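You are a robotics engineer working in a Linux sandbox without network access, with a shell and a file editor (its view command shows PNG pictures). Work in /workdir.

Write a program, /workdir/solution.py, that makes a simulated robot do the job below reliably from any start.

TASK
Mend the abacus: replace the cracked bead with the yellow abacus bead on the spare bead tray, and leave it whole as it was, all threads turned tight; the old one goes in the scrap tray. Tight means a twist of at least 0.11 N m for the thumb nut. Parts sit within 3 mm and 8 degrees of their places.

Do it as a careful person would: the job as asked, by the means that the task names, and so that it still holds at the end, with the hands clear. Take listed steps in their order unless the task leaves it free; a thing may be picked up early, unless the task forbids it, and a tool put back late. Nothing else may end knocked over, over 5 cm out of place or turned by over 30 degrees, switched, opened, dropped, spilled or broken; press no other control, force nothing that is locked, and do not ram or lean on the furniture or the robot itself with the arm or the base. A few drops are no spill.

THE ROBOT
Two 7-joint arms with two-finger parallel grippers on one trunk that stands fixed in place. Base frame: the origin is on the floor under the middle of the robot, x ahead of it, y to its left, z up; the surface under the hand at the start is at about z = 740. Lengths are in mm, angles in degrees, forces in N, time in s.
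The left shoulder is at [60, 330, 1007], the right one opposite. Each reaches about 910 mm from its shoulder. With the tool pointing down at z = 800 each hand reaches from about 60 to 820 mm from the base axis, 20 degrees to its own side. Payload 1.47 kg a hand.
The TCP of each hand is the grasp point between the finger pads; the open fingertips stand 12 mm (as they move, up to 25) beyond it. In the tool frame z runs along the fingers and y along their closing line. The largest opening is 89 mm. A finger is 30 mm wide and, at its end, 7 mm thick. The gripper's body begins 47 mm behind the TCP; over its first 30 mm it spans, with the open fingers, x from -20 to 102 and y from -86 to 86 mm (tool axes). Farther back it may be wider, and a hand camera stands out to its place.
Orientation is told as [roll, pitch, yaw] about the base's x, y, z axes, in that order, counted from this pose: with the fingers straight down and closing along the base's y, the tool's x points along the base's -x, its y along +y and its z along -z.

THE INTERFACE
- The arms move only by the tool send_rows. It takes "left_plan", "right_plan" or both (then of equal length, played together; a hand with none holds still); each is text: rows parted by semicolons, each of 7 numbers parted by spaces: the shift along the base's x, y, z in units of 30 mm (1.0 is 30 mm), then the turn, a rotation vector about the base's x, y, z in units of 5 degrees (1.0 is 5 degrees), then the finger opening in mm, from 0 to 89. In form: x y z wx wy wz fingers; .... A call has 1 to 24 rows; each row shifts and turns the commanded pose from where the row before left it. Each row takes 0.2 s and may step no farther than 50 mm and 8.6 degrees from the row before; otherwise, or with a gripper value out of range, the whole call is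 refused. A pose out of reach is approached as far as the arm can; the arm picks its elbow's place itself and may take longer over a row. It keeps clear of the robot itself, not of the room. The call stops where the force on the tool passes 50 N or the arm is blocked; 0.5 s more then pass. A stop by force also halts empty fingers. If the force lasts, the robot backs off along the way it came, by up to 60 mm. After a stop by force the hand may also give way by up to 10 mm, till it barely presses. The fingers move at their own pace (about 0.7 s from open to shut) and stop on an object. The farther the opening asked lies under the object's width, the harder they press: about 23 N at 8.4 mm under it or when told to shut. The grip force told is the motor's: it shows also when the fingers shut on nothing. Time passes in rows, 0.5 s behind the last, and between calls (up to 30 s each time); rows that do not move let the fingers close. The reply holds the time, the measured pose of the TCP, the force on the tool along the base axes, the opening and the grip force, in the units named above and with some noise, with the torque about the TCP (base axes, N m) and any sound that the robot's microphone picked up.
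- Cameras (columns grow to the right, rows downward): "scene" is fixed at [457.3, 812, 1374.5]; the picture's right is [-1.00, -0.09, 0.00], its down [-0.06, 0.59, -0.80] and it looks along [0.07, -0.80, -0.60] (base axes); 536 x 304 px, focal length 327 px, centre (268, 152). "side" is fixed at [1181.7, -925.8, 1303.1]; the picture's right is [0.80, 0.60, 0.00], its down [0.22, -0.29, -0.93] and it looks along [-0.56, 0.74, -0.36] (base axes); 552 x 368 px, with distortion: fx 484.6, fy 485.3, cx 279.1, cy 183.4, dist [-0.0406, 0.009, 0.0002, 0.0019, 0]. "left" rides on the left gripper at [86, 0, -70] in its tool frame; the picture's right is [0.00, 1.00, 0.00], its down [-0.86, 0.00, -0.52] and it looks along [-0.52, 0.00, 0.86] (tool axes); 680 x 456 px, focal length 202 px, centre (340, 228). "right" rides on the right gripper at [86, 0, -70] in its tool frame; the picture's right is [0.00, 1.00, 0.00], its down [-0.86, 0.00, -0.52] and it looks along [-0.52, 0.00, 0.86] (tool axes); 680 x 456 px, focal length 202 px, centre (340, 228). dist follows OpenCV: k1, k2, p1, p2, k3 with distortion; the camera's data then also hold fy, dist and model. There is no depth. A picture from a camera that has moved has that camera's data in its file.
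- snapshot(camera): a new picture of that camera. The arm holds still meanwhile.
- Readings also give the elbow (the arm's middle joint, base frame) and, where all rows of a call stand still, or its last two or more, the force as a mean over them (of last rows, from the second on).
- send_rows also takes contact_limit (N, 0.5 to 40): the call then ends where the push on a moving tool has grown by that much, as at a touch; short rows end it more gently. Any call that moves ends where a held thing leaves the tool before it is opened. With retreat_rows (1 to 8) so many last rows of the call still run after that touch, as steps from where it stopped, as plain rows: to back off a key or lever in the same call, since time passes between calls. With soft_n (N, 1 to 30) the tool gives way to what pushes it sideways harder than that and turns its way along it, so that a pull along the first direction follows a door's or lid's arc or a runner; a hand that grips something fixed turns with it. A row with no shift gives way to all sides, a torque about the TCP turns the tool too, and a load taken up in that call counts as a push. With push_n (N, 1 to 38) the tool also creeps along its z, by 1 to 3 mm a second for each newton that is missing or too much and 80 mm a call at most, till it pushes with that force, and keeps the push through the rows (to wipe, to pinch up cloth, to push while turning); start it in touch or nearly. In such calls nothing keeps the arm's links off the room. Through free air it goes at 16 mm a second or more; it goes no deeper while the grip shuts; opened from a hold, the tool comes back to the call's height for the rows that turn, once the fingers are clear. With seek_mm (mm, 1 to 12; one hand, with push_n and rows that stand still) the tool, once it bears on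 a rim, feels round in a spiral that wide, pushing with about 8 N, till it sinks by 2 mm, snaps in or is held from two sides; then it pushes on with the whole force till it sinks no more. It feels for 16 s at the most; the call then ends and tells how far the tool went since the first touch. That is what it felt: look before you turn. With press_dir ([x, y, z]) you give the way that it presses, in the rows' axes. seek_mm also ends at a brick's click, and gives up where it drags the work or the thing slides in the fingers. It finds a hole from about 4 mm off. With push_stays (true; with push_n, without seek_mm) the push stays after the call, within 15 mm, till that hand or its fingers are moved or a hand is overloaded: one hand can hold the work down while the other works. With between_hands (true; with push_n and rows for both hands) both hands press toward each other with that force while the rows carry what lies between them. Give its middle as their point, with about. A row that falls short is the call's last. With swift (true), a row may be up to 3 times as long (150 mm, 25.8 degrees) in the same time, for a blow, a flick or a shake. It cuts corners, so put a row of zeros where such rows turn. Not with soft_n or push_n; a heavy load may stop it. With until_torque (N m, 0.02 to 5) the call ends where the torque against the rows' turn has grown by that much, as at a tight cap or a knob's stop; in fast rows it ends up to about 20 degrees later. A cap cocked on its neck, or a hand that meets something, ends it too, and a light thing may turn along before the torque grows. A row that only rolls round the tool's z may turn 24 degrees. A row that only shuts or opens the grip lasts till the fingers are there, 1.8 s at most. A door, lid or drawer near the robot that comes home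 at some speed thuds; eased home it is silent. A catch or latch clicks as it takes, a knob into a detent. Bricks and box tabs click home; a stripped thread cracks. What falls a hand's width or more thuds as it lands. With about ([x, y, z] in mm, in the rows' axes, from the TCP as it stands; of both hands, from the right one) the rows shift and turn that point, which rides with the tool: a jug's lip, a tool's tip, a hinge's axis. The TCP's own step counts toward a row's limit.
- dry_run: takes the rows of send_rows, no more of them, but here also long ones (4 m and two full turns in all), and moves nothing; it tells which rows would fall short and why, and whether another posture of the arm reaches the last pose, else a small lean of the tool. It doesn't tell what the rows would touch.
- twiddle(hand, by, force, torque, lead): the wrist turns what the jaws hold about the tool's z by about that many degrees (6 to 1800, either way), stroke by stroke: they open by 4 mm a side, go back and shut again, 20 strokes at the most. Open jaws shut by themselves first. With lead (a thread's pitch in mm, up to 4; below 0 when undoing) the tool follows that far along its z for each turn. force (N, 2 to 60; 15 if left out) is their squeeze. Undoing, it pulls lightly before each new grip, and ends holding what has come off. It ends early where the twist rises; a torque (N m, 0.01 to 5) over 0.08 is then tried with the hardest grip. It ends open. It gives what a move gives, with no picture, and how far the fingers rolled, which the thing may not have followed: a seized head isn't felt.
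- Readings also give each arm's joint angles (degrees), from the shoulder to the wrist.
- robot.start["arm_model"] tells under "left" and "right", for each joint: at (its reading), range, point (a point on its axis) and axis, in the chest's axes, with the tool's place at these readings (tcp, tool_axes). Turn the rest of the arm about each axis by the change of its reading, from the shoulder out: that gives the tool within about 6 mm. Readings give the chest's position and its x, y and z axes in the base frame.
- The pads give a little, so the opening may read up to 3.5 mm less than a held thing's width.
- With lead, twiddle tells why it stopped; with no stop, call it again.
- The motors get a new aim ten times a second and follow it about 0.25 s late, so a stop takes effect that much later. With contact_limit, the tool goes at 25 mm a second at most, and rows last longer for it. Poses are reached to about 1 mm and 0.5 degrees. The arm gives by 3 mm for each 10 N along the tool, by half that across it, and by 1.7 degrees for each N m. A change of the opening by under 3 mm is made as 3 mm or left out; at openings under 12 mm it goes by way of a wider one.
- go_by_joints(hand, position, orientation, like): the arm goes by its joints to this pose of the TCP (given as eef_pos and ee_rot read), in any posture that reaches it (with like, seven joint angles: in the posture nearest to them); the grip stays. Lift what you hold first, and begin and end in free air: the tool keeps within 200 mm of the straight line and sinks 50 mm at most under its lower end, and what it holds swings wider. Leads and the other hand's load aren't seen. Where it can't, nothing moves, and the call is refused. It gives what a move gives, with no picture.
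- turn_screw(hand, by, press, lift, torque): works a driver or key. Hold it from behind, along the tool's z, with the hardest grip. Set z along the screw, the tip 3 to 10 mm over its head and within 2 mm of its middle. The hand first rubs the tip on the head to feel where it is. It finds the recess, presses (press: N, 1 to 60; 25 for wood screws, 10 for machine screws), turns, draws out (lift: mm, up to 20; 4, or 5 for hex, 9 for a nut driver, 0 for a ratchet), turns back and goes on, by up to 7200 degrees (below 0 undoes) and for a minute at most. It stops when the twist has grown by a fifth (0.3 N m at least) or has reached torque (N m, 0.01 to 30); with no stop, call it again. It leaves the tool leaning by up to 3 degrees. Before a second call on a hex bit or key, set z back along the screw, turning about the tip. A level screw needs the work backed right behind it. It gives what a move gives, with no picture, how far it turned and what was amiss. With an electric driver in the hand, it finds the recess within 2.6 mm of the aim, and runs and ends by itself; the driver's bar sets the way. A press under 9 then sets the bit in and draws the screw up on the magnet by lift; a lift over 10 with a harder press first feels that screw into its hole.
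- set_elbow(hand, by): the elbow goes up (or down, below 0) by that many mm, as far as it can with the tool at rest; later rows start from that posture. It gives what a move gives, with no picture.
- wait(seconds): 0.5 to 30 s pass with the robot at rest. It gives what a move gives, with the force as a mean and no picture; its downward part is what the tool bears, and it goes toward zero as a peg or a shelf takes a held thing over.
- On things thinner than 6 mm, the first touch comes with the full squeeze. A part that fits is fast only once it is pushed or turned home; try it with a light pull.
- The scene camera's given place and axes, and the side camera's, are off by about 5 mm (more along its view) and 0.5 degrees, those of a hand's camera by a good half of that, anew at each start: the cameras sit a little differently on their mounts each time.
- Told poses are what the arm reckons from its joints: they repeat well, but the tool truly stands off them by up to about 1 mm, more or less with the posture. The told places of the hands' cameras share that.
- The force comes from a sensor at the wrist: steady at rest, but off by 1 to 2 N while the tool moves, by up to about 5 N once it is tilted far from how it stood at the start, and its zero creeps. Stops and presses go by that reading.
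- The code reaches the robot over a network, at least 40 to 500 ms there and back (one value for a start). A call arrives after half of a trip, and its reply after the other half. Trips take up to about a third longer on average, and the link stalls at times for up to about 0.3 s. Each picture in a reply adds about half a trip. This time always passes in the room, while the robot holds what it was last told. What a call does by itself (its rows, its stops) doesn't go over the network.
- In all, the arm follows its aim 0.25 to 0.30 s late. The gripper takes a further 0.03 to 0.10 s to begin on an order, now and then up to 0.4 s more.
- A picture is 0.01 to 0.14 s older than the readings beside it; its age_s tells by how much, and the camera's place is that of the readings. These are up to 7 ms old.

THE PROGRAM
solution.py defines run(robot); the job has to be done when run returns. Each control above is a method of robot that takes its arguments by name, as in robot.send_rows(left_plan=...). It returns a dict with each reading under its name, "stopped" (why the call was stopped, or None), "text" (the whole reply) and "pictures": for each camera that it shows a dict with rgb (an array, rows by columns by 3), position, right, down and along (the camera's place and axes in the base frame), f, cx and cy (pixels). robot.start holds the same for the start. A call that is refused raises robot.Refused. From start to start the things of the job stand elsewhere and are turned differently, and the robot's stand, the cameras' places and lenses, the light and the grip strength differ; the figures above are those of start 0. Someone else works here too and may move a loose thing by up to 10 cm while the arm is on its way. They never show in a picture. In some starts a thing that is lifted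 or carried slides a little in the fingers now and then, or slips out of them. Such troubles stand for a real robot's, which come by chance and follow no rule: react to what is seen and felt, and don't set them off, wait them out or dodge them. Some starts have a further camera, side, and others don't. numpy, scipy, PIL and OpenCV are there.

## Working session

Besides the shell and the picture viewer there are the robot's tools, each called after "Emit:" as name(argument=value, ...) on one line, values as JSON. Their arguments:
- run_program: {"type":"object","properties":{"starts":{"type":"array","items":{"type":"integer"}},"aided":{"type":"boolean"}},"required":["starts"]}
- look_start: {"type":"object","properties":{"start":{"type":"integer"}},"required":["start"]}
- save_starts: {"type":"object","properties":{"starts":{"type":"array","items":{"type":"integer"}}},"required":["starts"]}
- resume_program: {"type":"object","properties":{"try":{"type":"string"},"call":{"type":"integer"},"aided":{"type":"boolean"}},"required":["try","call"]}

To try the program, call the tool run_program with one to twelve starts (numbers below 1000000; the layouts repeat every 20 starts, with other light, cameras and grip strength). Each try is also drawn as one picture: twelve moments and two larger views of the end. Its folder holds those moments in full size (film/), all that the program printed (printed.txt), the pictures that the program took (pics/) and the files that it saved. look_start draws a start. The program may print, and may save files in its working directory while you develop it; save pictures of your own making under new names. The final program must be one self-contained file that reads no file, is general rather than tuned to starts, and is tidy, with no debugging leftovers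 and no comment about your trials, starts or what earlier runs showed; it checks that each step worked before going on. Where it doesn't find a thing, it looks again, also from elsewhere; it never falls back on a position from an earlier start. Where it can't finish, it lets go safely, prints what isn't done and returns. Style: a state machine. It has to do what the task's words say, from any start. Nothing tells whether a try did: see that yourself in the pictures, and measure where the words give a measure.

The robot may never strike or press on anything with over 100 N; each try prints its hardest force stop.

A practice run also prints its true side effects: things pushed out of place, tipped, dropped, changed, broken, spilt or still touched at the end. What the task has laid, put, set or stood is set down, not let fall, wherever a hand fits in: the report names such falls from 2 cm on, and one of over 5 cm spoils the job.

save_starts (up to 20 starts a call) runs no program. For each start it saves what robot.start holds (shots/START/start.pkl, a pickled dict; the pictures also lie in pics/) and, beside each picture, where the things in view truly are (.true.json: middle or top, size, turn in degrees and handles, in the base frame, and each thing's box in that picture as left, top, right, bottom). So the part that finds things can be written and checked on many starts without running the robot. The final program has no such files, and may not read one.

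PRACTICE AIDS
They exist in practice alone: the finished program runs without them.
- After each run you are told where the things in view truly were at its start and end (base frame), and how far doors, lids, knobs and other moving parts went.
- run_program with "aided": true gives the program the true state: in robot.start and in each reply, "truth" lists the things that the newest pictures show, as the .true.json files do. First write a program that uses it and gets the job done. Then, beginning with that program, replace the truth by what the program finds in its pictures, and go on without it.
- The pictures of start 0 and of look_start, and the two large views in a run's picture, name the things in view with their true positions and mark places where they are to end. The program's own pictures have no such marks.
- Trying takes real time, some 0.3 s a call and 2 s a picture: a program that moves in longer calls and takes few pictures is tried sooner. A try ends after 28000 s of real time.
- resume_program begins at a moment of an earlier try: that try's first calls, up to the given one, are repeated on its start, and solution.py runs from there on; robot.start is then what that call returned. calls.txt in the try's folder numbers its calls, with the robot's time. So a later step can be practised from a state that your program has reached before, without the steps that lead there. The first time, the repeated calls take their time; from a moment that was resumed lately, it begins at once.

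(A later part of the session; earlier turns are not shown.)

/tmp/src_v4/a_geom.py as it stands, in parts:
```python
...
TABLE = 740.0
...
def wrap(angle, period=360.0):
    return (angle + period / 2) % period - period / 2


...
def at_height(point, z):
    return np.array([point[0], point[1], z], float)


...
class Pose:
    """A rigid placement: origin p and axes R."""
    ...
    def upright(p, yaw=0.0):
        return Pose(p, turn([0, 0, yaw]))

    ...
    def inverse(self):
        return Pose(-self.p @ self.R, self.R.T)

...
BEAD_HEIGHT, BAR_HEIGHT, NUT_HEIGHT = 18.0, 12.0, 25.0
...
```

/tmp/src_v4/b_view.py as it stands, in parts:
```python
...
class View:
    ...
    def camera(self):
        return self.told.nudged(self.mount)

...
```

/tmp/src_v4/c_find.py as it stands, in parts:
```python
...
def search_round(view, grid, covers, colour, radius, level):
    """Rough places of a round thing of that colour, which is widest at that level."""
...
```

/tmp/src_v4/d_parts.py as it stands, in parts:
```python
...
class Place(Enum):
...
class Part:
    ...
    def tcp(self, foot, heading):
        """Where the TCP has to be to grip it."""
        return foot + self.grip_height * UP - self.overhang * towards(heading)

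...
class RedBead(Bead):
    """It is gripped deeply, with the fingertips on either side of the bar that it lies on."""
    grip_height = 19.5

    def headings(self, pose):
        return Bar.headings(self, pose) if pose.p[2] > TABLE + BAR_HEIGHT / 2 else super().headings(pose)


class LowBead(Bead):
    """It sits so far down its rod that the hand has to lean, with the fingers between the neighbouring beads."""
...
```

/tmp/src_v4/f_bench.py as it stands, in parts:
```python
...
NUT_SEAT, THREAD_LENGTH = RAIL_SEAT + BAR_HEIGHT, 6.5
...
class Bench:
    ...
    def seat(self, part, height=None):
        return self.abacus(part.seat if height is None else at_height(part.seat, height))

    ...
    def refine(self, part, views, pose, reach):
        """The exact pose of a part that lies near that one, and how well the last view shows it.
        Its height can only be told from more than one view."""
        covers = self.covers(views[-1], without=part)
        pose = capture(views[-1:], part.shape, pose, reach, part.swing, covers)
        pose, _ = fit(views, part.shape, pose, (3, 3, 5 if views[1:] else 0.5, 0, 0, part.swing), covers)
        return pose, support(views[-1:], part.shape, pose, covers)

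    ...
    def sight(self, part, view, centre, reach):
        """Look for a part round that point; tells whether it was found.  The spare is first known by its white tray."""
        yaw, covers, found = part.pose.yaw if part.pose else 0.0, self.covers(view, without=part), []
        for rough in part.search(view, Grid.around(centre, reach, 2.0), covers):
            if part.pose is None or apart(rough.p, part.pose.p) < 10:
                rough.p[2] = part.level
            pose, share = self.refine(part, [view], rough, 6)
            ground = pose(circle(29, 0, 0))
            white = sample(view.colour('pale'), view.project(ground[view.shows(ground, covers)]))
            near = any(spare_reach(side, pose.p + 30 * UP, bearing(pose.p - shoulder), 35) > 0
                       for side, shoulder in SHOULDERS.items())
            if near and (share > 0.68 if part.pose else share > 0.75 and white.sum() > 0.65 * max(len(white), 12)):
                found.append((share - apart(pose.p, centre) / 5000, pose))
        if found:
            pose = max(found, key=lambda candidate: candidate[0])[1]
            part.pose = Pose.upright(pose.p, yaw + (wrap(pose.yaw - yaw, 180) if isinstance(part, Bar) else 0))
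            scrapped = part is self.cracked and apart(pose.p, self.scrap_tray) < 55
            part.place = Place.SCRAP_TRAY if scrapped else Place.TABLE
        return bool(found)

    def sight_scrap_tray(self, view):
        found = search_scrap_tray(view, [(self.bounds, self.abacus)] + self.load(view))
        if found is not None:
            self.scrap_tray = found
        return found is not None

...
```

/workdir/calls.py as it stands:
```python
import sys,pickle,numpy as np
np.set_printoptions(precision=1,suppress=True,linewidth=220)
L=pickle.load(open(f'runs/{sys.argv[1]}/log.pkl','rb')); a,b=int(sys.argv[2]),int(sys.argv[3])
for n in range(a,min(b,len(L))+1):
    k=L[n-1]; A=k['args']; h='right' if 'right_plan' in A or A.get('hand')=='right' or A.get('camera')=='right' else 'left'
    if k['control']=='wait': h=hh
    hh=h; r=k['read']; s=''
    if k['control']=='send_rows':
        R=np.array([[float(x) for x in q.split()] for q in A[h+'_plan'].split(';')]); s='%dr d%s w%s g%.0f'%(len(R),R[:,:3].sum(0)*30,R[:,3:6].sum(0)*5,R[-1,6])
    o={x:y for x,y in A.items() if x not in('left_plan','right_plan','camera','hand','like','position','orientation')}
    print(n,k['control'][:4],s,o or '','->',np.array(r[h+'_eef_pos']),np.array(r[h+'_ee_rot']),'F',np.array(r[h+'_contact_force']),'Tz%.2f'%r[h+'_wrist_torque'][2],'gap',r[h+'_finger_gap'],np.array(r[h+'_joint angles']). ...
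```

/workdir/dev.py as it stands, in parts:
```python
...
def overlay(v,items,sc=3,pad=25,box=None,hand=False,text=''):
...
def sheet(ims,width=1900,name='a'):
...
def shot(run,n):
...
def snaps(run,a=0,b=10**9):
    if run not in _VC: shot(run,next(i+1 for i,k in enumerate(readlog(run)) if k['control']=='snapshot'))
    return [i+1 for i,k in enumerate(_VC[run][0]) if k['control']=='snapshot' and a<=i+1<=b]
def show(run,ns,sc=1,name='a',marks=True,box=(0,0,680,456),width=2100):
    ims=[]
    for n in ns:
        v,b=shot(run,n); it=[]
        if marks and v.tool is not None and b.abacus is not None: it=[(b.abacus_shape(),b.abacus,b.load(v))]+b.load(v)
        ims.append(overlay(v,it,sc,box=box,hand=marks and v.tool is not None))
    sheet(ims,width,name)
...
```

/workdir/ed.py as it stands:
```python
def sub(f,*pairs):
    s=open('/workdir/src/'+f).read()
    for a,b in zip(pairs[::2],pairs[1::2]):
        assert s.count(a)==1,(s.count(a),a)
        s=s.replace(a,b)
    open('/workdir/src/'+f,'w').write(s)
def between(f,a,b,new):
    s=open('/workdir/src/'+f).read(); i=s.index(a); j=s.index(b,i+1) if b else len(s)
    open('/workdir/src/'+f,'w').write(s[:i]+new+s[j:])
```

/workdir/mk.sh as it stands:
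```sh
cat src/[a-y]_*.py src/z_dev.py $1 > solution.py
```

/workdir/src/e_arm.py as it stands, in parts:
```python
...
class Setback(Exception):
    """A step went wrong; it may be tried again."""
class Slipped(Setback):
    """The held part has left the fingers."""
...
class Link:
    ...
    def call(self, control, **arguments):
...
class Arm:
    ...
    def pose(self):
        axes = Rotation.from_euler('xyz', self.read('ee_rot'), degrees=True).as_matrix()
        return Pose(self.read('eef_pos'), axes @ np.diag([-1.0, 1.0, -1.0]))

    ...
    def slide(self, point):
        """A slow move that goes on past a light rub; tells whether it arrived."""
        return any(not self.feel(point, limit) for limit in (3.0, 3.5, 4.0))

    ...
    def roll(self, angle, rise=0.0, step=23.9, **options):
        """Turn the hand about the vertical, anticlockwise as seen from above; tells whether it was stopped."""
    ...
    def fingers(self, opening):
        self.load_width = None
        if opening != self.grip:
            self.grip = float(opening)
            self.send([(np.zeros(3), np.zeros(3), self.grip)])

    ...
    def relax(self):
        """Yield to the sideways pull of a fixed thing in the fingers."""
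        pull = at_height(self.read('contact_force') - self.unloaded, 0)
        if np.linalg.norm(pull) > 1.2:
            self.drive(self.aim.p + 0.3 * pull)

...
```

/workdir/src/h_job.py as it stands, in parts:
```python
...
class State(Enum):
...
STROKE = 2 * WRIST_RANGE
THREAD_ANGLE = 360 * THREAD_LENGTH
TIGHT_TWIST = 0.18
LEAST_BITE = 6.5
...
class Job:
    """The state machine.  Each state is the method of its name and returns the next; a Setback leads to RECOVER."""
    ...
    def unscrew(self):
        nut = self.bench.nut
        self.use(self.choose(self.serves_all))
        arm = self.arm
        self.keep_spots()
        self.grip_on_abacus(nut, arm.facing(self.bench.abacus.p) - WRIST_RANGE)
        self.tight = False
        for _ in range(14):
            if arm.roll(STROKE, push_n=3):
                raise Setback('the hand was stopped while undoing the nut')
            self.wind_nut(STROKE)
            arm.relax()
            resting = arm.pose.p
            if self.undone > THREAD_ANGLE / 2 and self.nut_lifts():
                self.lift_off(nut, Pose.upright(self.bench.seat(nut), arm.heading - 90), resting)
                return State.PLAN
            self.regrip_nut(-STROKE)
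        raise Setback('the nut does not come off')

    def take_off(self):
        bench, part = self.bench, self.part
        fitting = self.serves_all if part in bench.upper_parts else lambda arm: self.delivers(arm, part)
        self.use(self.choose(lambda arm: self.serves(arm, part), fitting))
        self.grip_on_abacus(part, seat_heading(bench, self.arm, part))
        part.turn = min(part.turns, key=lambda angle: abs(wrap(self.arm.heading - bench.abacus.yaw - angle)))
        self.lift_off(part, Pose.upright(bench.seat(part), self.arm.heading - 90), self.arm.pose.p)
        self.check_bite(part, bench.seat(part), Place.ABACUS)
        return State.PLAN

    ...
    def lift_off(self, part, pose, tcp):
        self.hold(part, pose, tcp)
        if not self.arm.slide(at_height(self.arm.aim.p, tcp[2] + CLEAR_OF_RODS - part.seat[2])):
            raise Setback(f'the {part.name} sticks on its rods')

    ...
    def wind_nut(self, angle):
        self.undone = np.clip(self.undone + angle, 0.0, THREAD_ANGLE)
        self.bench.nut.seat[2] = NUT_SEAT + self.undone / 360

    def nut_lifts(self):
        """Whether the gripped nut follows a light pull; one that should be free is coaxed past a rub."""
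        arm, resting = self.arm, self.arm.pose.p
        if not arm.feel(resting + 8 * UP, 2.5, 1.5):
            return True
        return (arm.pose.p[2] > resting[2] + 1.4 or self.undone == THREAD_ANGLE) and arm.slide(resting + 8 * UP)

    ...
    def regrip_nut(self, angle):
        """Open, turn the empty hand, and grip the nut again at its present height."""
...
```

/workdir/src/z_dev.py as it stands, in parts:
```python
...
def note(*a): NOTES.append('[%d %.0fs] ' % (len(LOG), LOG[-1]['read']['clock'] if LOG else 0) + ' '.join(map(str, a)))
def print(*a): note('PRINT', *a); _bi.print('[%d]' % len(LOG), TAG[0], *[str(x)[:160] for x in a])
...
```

```bash
cd /workdir && cat > /tmp/e.py <<'EOF'
from ed import *
between('h_job.py', "        self.tight = False\n        for _ in range(14):\n            if arm.roll(STROKE", "    def take_off(self):", '''        self.tight, resting, strokes = False, arm.pose.p, 0
        while not (self.undone > THREAD_ANGLE / 2 and self.nut_lifts()):
            if strokes == MOST_STROKES:
                raise Setback('the nut does not come off')
            if strokes:
                self.regrip_nut(-STROKE)
            guard = {'until_torque': 0.08} if self.undone == THREAD_ANGLE else {}
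            if arm.roll(STROKE, push_n=3, **guard):
                raise Setback('the hand was stopped while undoing the nut')
            self.wind_nut(STROKE)
            arm.relax()
            resting, strokes = arm.pose.p, strokes + 1
        self.lift_off(nut, Pose.upright(self.bench.seat(nut), arm.heading - 90), resting)
        return State.PLAN

''')
sub('h_job.py', "THREAD_ANGLE = 360 * THREAD_LENGTH\n", "MOST_STROKES = 14\nTHREAD_ANGLE = 360 * THREAD_LENGTH\n",
    "        for _ in range(14):\n            heading = arm.heading", "        for _ in range(MOST_STROKES):\n            heading = arm.heading")
sub('d_parts.py', '''    grip_height = 19.5

''', '''    grip_height = 19.5

    def search(self, view, grid, covers):
        return [rough for level in (TABLE, TABLE + BAR_HEIGHT)
                for rough in search_round(view, grid, covers, self.colour, 18, level + 9)]

''')
sub('f_bench.py', "            pose, share = self.refine(part, [view], rough, 6)\n", "            pose, share = self.refine(part, [view], self.perched(part, rough), 6)\n",
 '''            part.pose = Pose.upright(pose.p, yaw + (wrap(pose.yaw - yaw, 180) if isinstance(part, Bar) else 0))
''', '''            yaw += wrap(pose.yaw - yaw, 180) if isinstance(part, Bar) else 0
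            part.pose = self.perched(part, Pose.upright(pose.p, yaw))
''',
 "    def sight_scrap_tray(self, view):", '''    def perched(self, part, pose):
        """That pose; but a red bead seen over the parked rail lies on it, and counts as turned like it."""
        rail = self.rail
        if part in self.reds and rail.place is Place.TABLE and all(abs(rail.pose.inverse()(pose.p)[:2]) < (14, 110)):
            return Pose(at_height(pose.p, rail.level + BAR_HEIGHT), rail.pose.R)
        return pose

    def sight_scrap_tray(self, view):''')
EOF
PYTHONPATH=. python3 /tmp/e.py && cat ed.py && cat > /tmp/t.py <<'EOF'
from dev import *
for run,ns in (('019_start4',[421,423,425]),('019_start9',[434,436,438])):
    for n in ns:
        v,b=shot(run,n); p=b.reds[2]; print(p.place,p.pose.p,b.rail.pose.p, round(b.rail.pose.yaw))
        t=time.time(); r=b.sight(p,v,v.camera.p,1.2*(v.camera.p[2]-TABLE)); print(n,r,p.pose.p,round(p.pose.yaw),round(time.time()-t,1))
EOF
PYTHONPATH=. python3 /tmp/t.py
```

```text
def sub(f,*pairs):
    s=open('/workdir/src/'+f).read()
    for a,b in zip(pairs[::2],pairs[1::2]):
        assert s.count(a)==1,(s.count(a),a)
        s=s.replace(a,b)
    open('/workdir/src/'+f,'w').write(s)
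def between(f,a,b,new):
    s=open('/workdir/src/'+f).read(); i=s.index(a); j=s.index(b,i+1) if b else len(s)
    open('/workdir/src/'+f,'w').write(s[:i]+new+s[j:])Traceback (most recent call last):
  File "/tmp/t.py", line 1, in <module>
    from dev import *
  File "/workdir/dev.py", line 2, in <module>
    import numpy as np, cv2
ModuleNotFoundError: No module named 'cv2'
```

```bash
cd /workdir && grep -n "PRINT" runs/019_start1/notes.txt | head -12 | cut -c1-150; n=$(grep -m1 "in the way" runs/019_start1/notes.txt | sed 's/^\[\([0-9]*\) .*/\1/'); python3 calls.py 019_start1 $((n-8)) $((n+1)) j | cut -c1-230; python3 -c "
from dev import *
a=snaps('019_start1',$n-40,$n+20); print(a)
show('019_start1',[x for x in a if x<$n][-1:]+[x for x in a if x>$n][:1],sc=1.5,marks=False)
"; ls runs/019_start1/film
```

```text
46:[76 139s] PRINT unscrew: practice drop
67:[106 182s] PRINT take_off: practice drop
107:[168 262s] PRINT take_off: practice drop
141:[215 322s] PRINT perch: something is in the way of the third red bead
150:[225 339s] PRINT perch: something is in the way of the third red bead
167:[252 383s] PRINT park: the part slipped out of the fingers
185:[310 496s] PRINT locate: the beam is not to be seen
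199:[348 583s] PRINT locate: the beam is not to be seen
213:[385 670s] PRINT locate: the beam is not to be seen
227:[422 760s] PRINT locate: the beam is not to be seen
241:[459 852s] PRINT locate: the beam is not to be seen
260:[496 944s] PRINT locate: the beam is not to be seen
207 snap   -> [607.8 -30.8 949.6] [  0.    0.1 118.2] F [-0.1 -0.3 -0.9] Tz0.01 gap 34.0 [ 35  40  -3  63   2  77 -30] 
208 send 2r d[ 0.   0.  35.7] w[0. 0. 0.] g0  -> [608.2 -30.7 985.4] [  0.    0.1 118.2] F [-0.2 -0.9 -0.5] Tz0.01 gap 34.0 [ 35  41  -3  56   2  83 -29] 
209 send 8r d[ 63.  248.1  -0.1] w[  0.    0.  -13.3] g0  -> [670.4 216.3 985.3] [  0.1   0.4 104.7] F [-0.2 -1.3 -0.3] Tz0.01 gap 34.0 [ 13  30  -4  73   3  77 -66] 
210 snap   -> [670.4 216.3 985.3] [  0.1   0.4 104.7] F [-0.2 -1.3 -0.3] Tz0.01 gap 34.0 [ 13  30  -4  73   3  77 -66] 
211 send 1r d[  5.3 -18.4  -0.1] w[0.4 0.1 0.1] g0  -> [676.2 198.6 985.5] [ -0.1  -0.4 104.9] F [ 0.  -0.9 -0.1] Tz0.00 gap 34.0 [ 15  33  -4  68   2  79 -64] 
212 send 5r d[  -0.    -0.1 -169.1] w[-0.  0.  0.] g0  -> [676.1 198.8 815.7] [ -0.1  -0.4 104.9] F [-0.4 -0.6 -0.3] Tz0.00 gap 34.0 [ 16  40  -5  85   4  55 -65] 
213 send 8r d[  0.   -0.1 -35.9] w[0. 0. 0.] g0 {'contact_limit': 3.0} -> [676.5 198.8 799.1] [ -0.4  -0.3 104.9] F [ 0.4 -0.1  0.7] Tz0.00 gap 34.0 [ 16  42  -5  86   3  53 -65] stopped in row 6 (left hand): the force on the tool
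214 send 5r d[  0.   -0.1 -19. ] w[0. 0. 0.] g0 {'contact_limit': 3.5} -> [676.7 198.6 799.1] [ -0.2  -0.1 104.9] F [ 0.5 -0.5  0.8] Tz0.00 gap 34.0 [ 16  42  -4  85   4  53 -65] stopped in row 3 (left hand): the force on the tool
215 send 5r d[  0.   -0.1 -19. ] w[0. 0. 0.] g0 {'contact_limit': 4.0} -> [676.8 198.7 799. ] [ -0.4  -0.2 104.9] F [ 0.4 -1.   0.4] Tz0.01 gap 34.0 [ 16  42  -4  85   3  53 -65] stopped in row 3 (left hand): the force on the tool
216 send 24r d[  0.    0.  105.7] w[0. 0. 0.] g0 {'contact_limit': 3.0} -> [676.3 198.1 904.5] [  0.2  -0.3 104.9] F [ 0.2 -0.8 -0.3] Tz0.00 gap 34.0 [ 15  35  -4  79   2  67 -64] 
[175, 178, 181, 184, 187, 198, 201, 204, 207, 210, 220, 230]
00_0s.png
01_39s.png
02_74s.png
03_111s.png
04_162s.png
05_228s.png
06_349s.png
07_485s.png
08_637s.png
09_749s.png
10_891s.png
11_1032s.png
```

View /workdir/v/a.png

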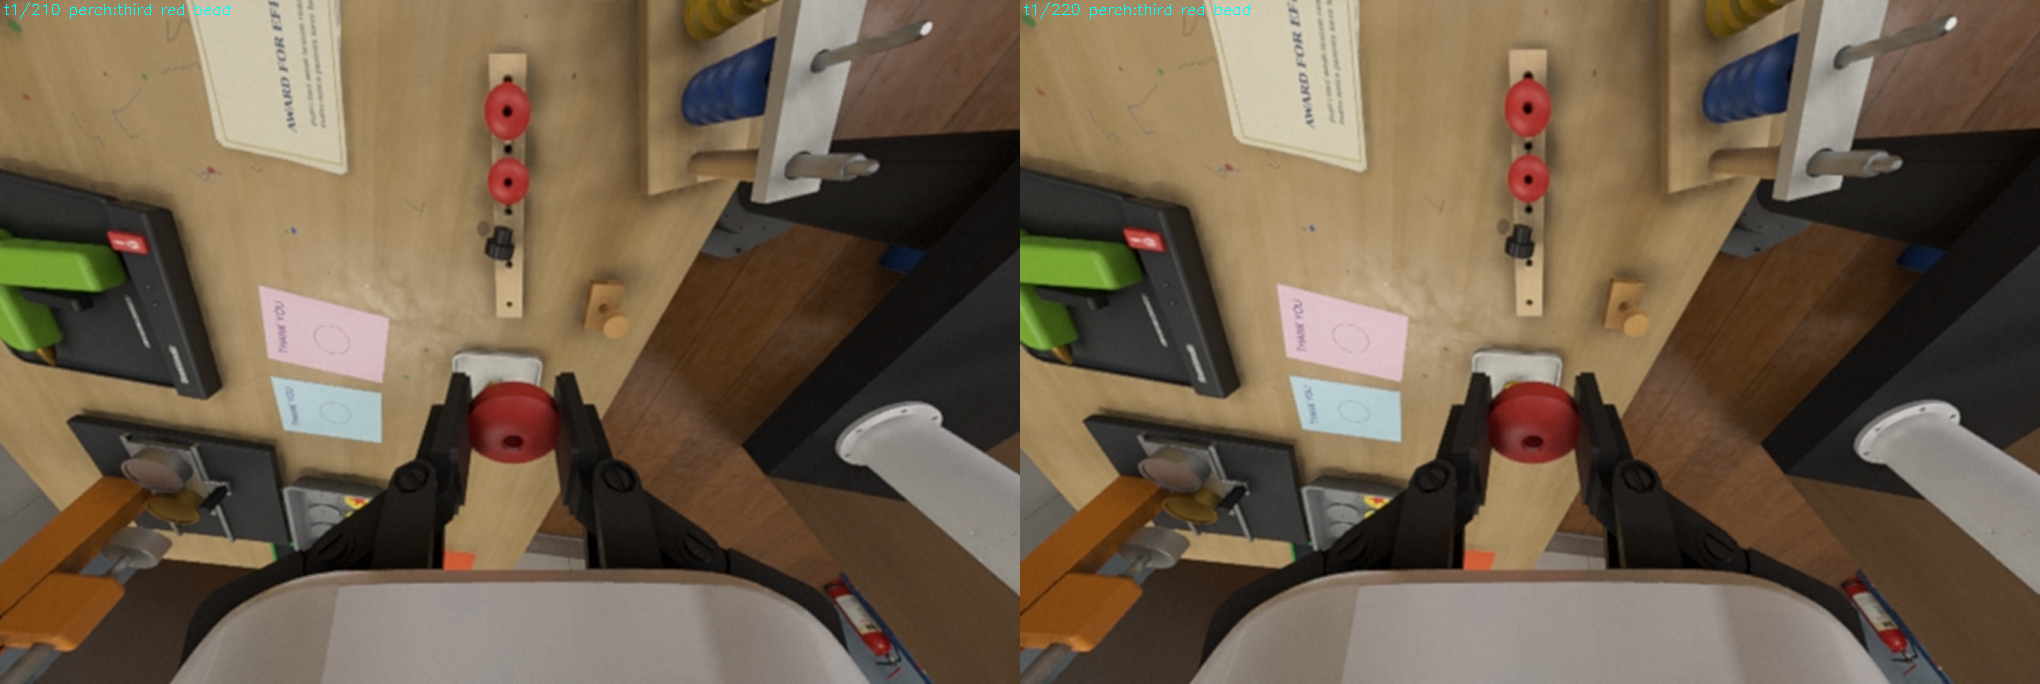

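```bash
cd /workdir && awk -F'[][ ]' '$2>=76 && $2<=95' runs/019_start1/notes.txt | cut -c1-150; python3 -c "
from dev import *
ims=[]
for n in (78,80,82,87):
    v,b=shot('019_start1',n); ims.append(overlay(v,[],1.5,box=(0,0,680,456)))
v,_=shot('019_start1',93); _,b=shot('019_start1',97); print(b.nut.pose.p)
ims.append(overlay(v,[(b.nut.shape,b.nut.pose)],1.5,box=(0,0,680,456))); ims.append(overlay(v,[(b.nut.shape,b.nut.pose)],6,pad=30))
sheet(ims,2100)
"
```

```text
[76 139s] DROP ('unscrew', 'thumb nut') 37.54241549842167
[76 139s] PRINT unscrew: practice drop
[76 139s] == recover:thumb nut left wall 535
[76 139s] == locate:thumb nut left wall 535
[78 140s]    measure_abacus True [584.8  12.7 739.3] 28.2 s0.89
[78 140s]    height_over_seat ('thumb nut', None)
[80 144s]    measure_abacus True [584.4  13.1 739.8] 28.2 s0.90
[80 144s]    height_over_seat ('thumb nut', None)
[82 147s]    measure_abacus True [584.4  13.3 739.9] 28.1 s0.90
[82 147s]    height_over_seat ('thumb nut', None)
[84 150s]    measure_abacus True [584.5  13.  739.6] 28.1 s0.82
[84 150s]    height_over_seat ('thumb nut', None)
[87 154s]    refine thumb nut [ 609.3 -307.7  740. ] 0.0 s0.51
[91 162s]    refine thumb nut [ 673.6 -262.5  740. ] 0.0 s0.46
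[93 166s]    refine thumb nut [ 676.2 -260.6  740. ] 0.0 s0.69
[93 166s] == take_off:top rail left wall 559
[ 676.2  -260.63  740.  ]
```

View /workdir/v/a.png

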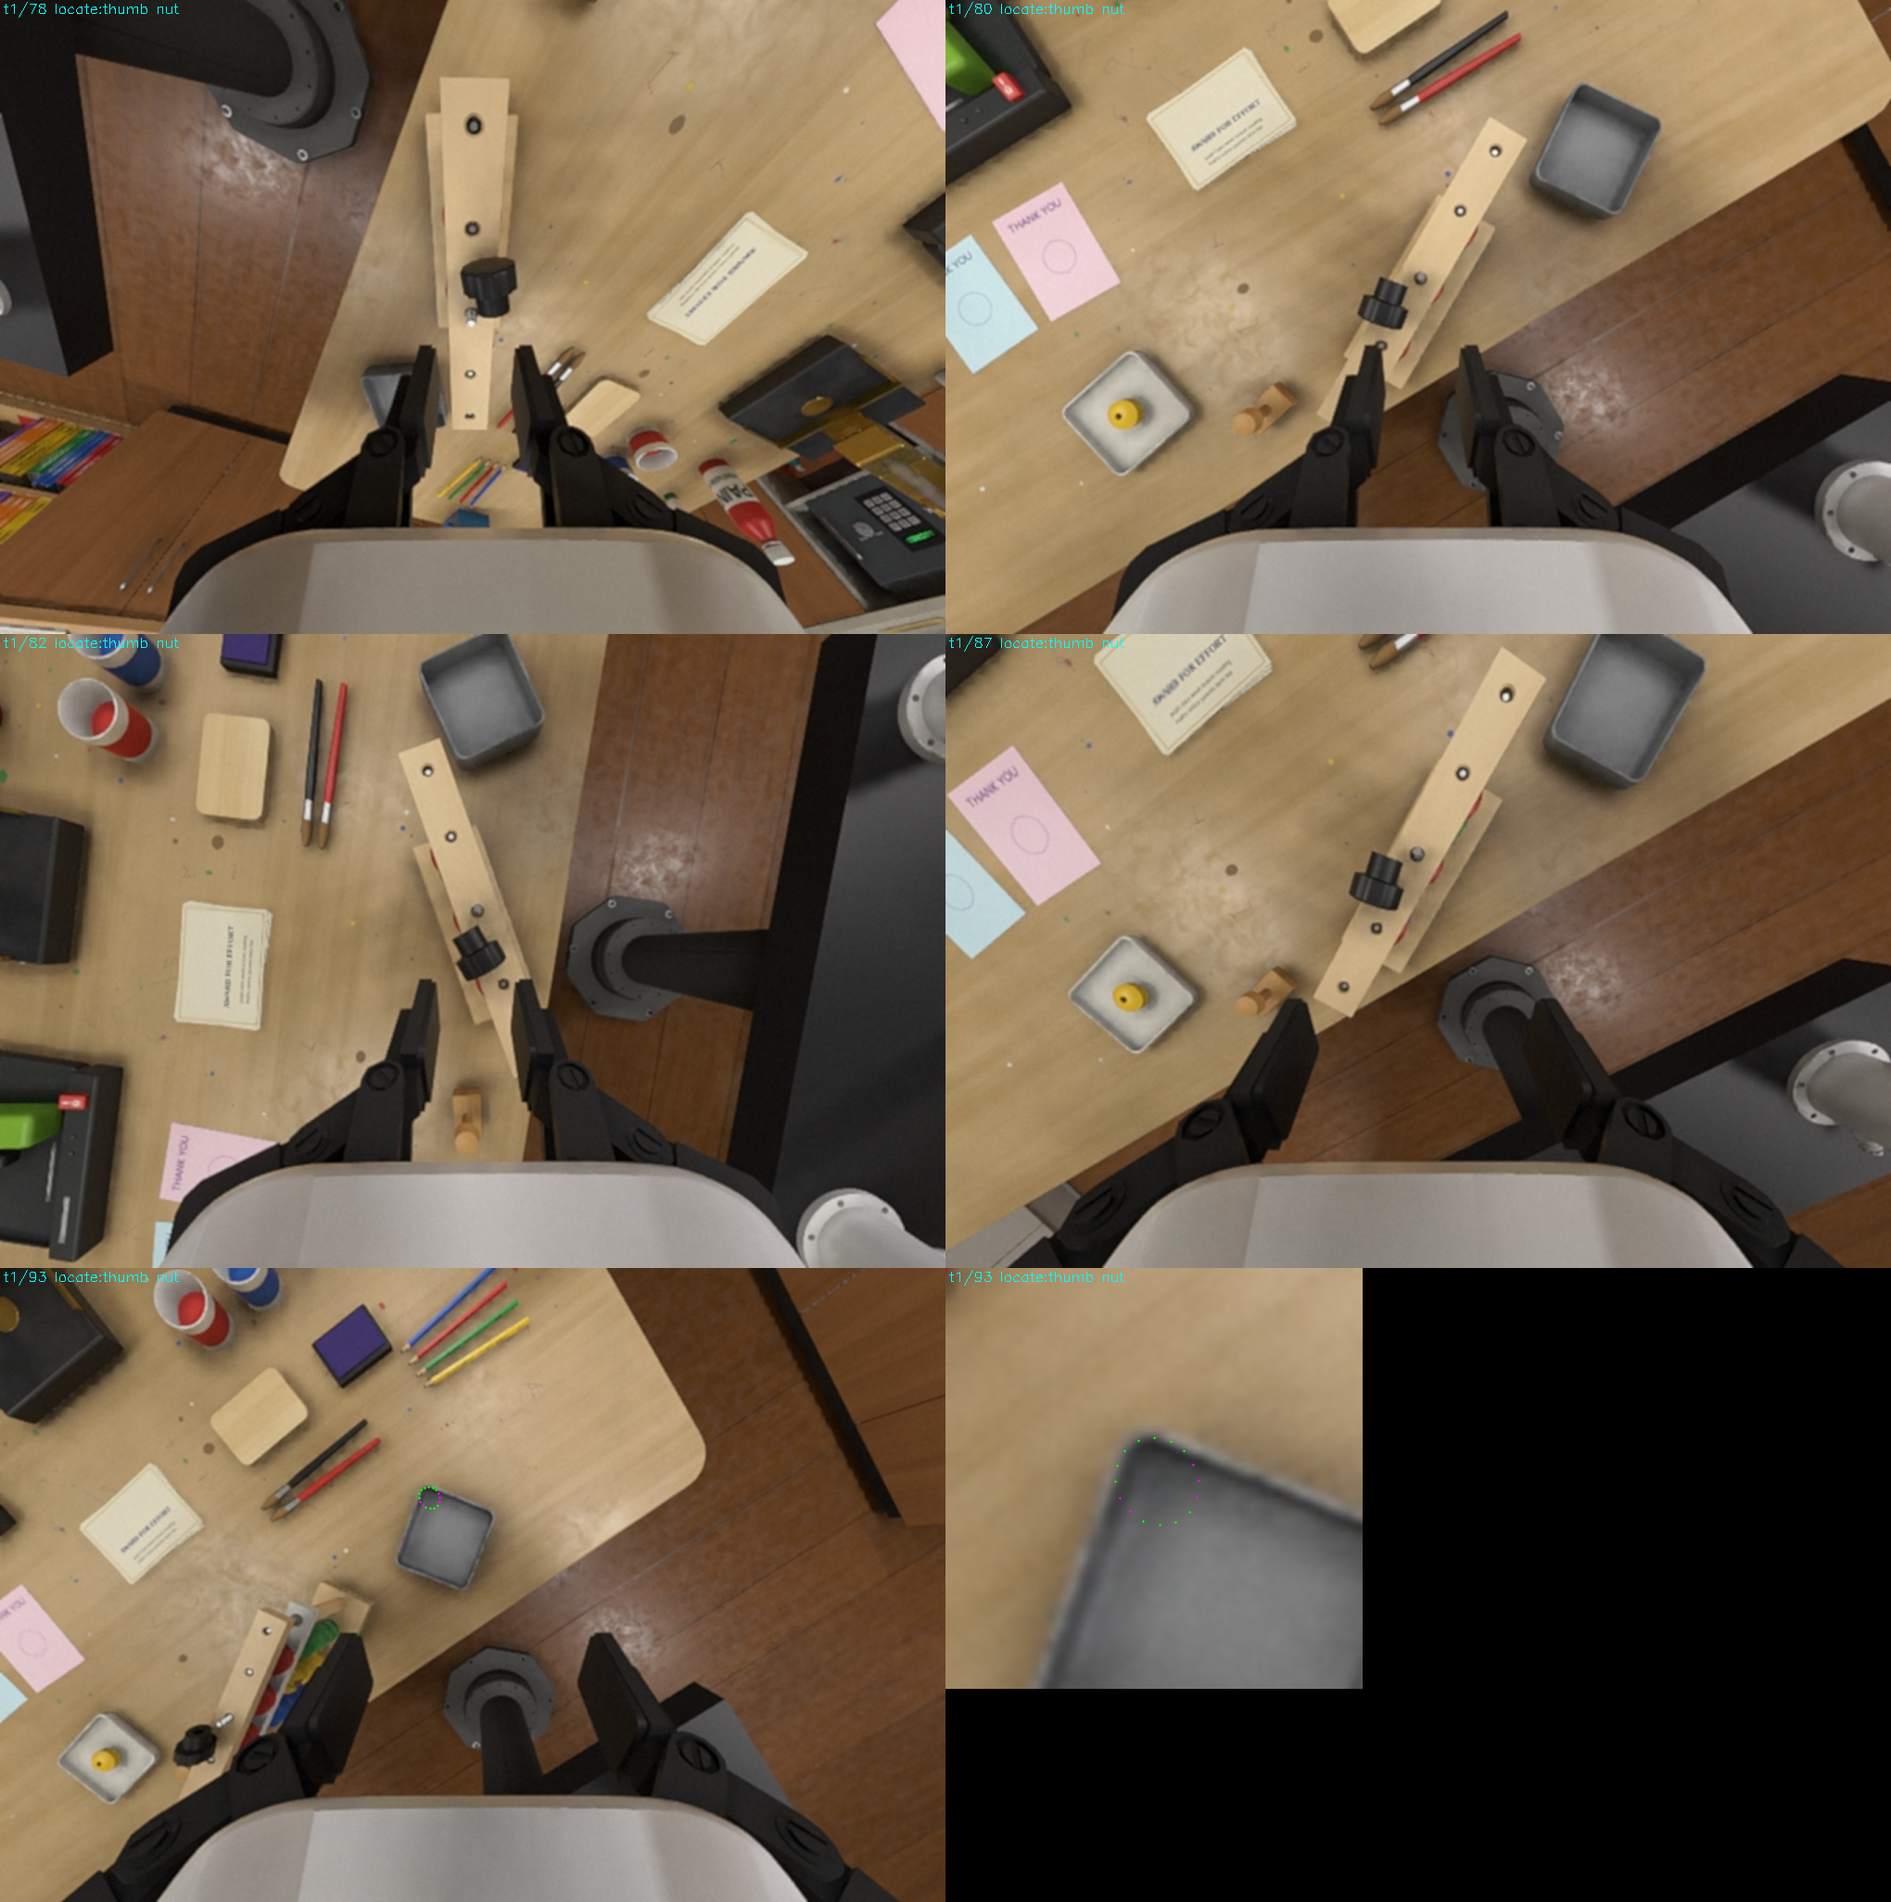

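```bash
cd /workdir && cat > x1.py <<'EOF'
_hold = Job.hold; _done = Counter(); _rs = np.random.RandomState(int(_tm.time() * 1000) % 100000)
_WANT = {('unscrew', 'thumb nut'): 1, ('pick_up', 'third red bead'): 1, ('pick_up', 'first red bead'): 1, ('pick_up', 'top rail'): 1, ('pick_up', 'thumb nut'): 3, ('take_off', 'third red bead'): 1}
def _drop(self, part, pose, tcp):
    _hold(self, part, pose, tcp); arm = self.arm; key = (TAG[0].split(':')[0], part.name)
    if _done[key] < _WANT.get(key, 0):
        _done[key] += 1; h = _rs.uniform(25, 45) if key[0] != 'unscrew' else _rs.uniform(15, 30)
        arm.slide(at_height(arm.aim.p, tcp[2] + h)); arm.fingers(part.width + 5); self.link.call('wait', seconds=1); note('DROP', key, h)
        raise Slipped('practice drop')
Job.hold = _drop
EOF
sh mk.sh x1.py && python3 -c "import solution"
```

```text
(no output)
```

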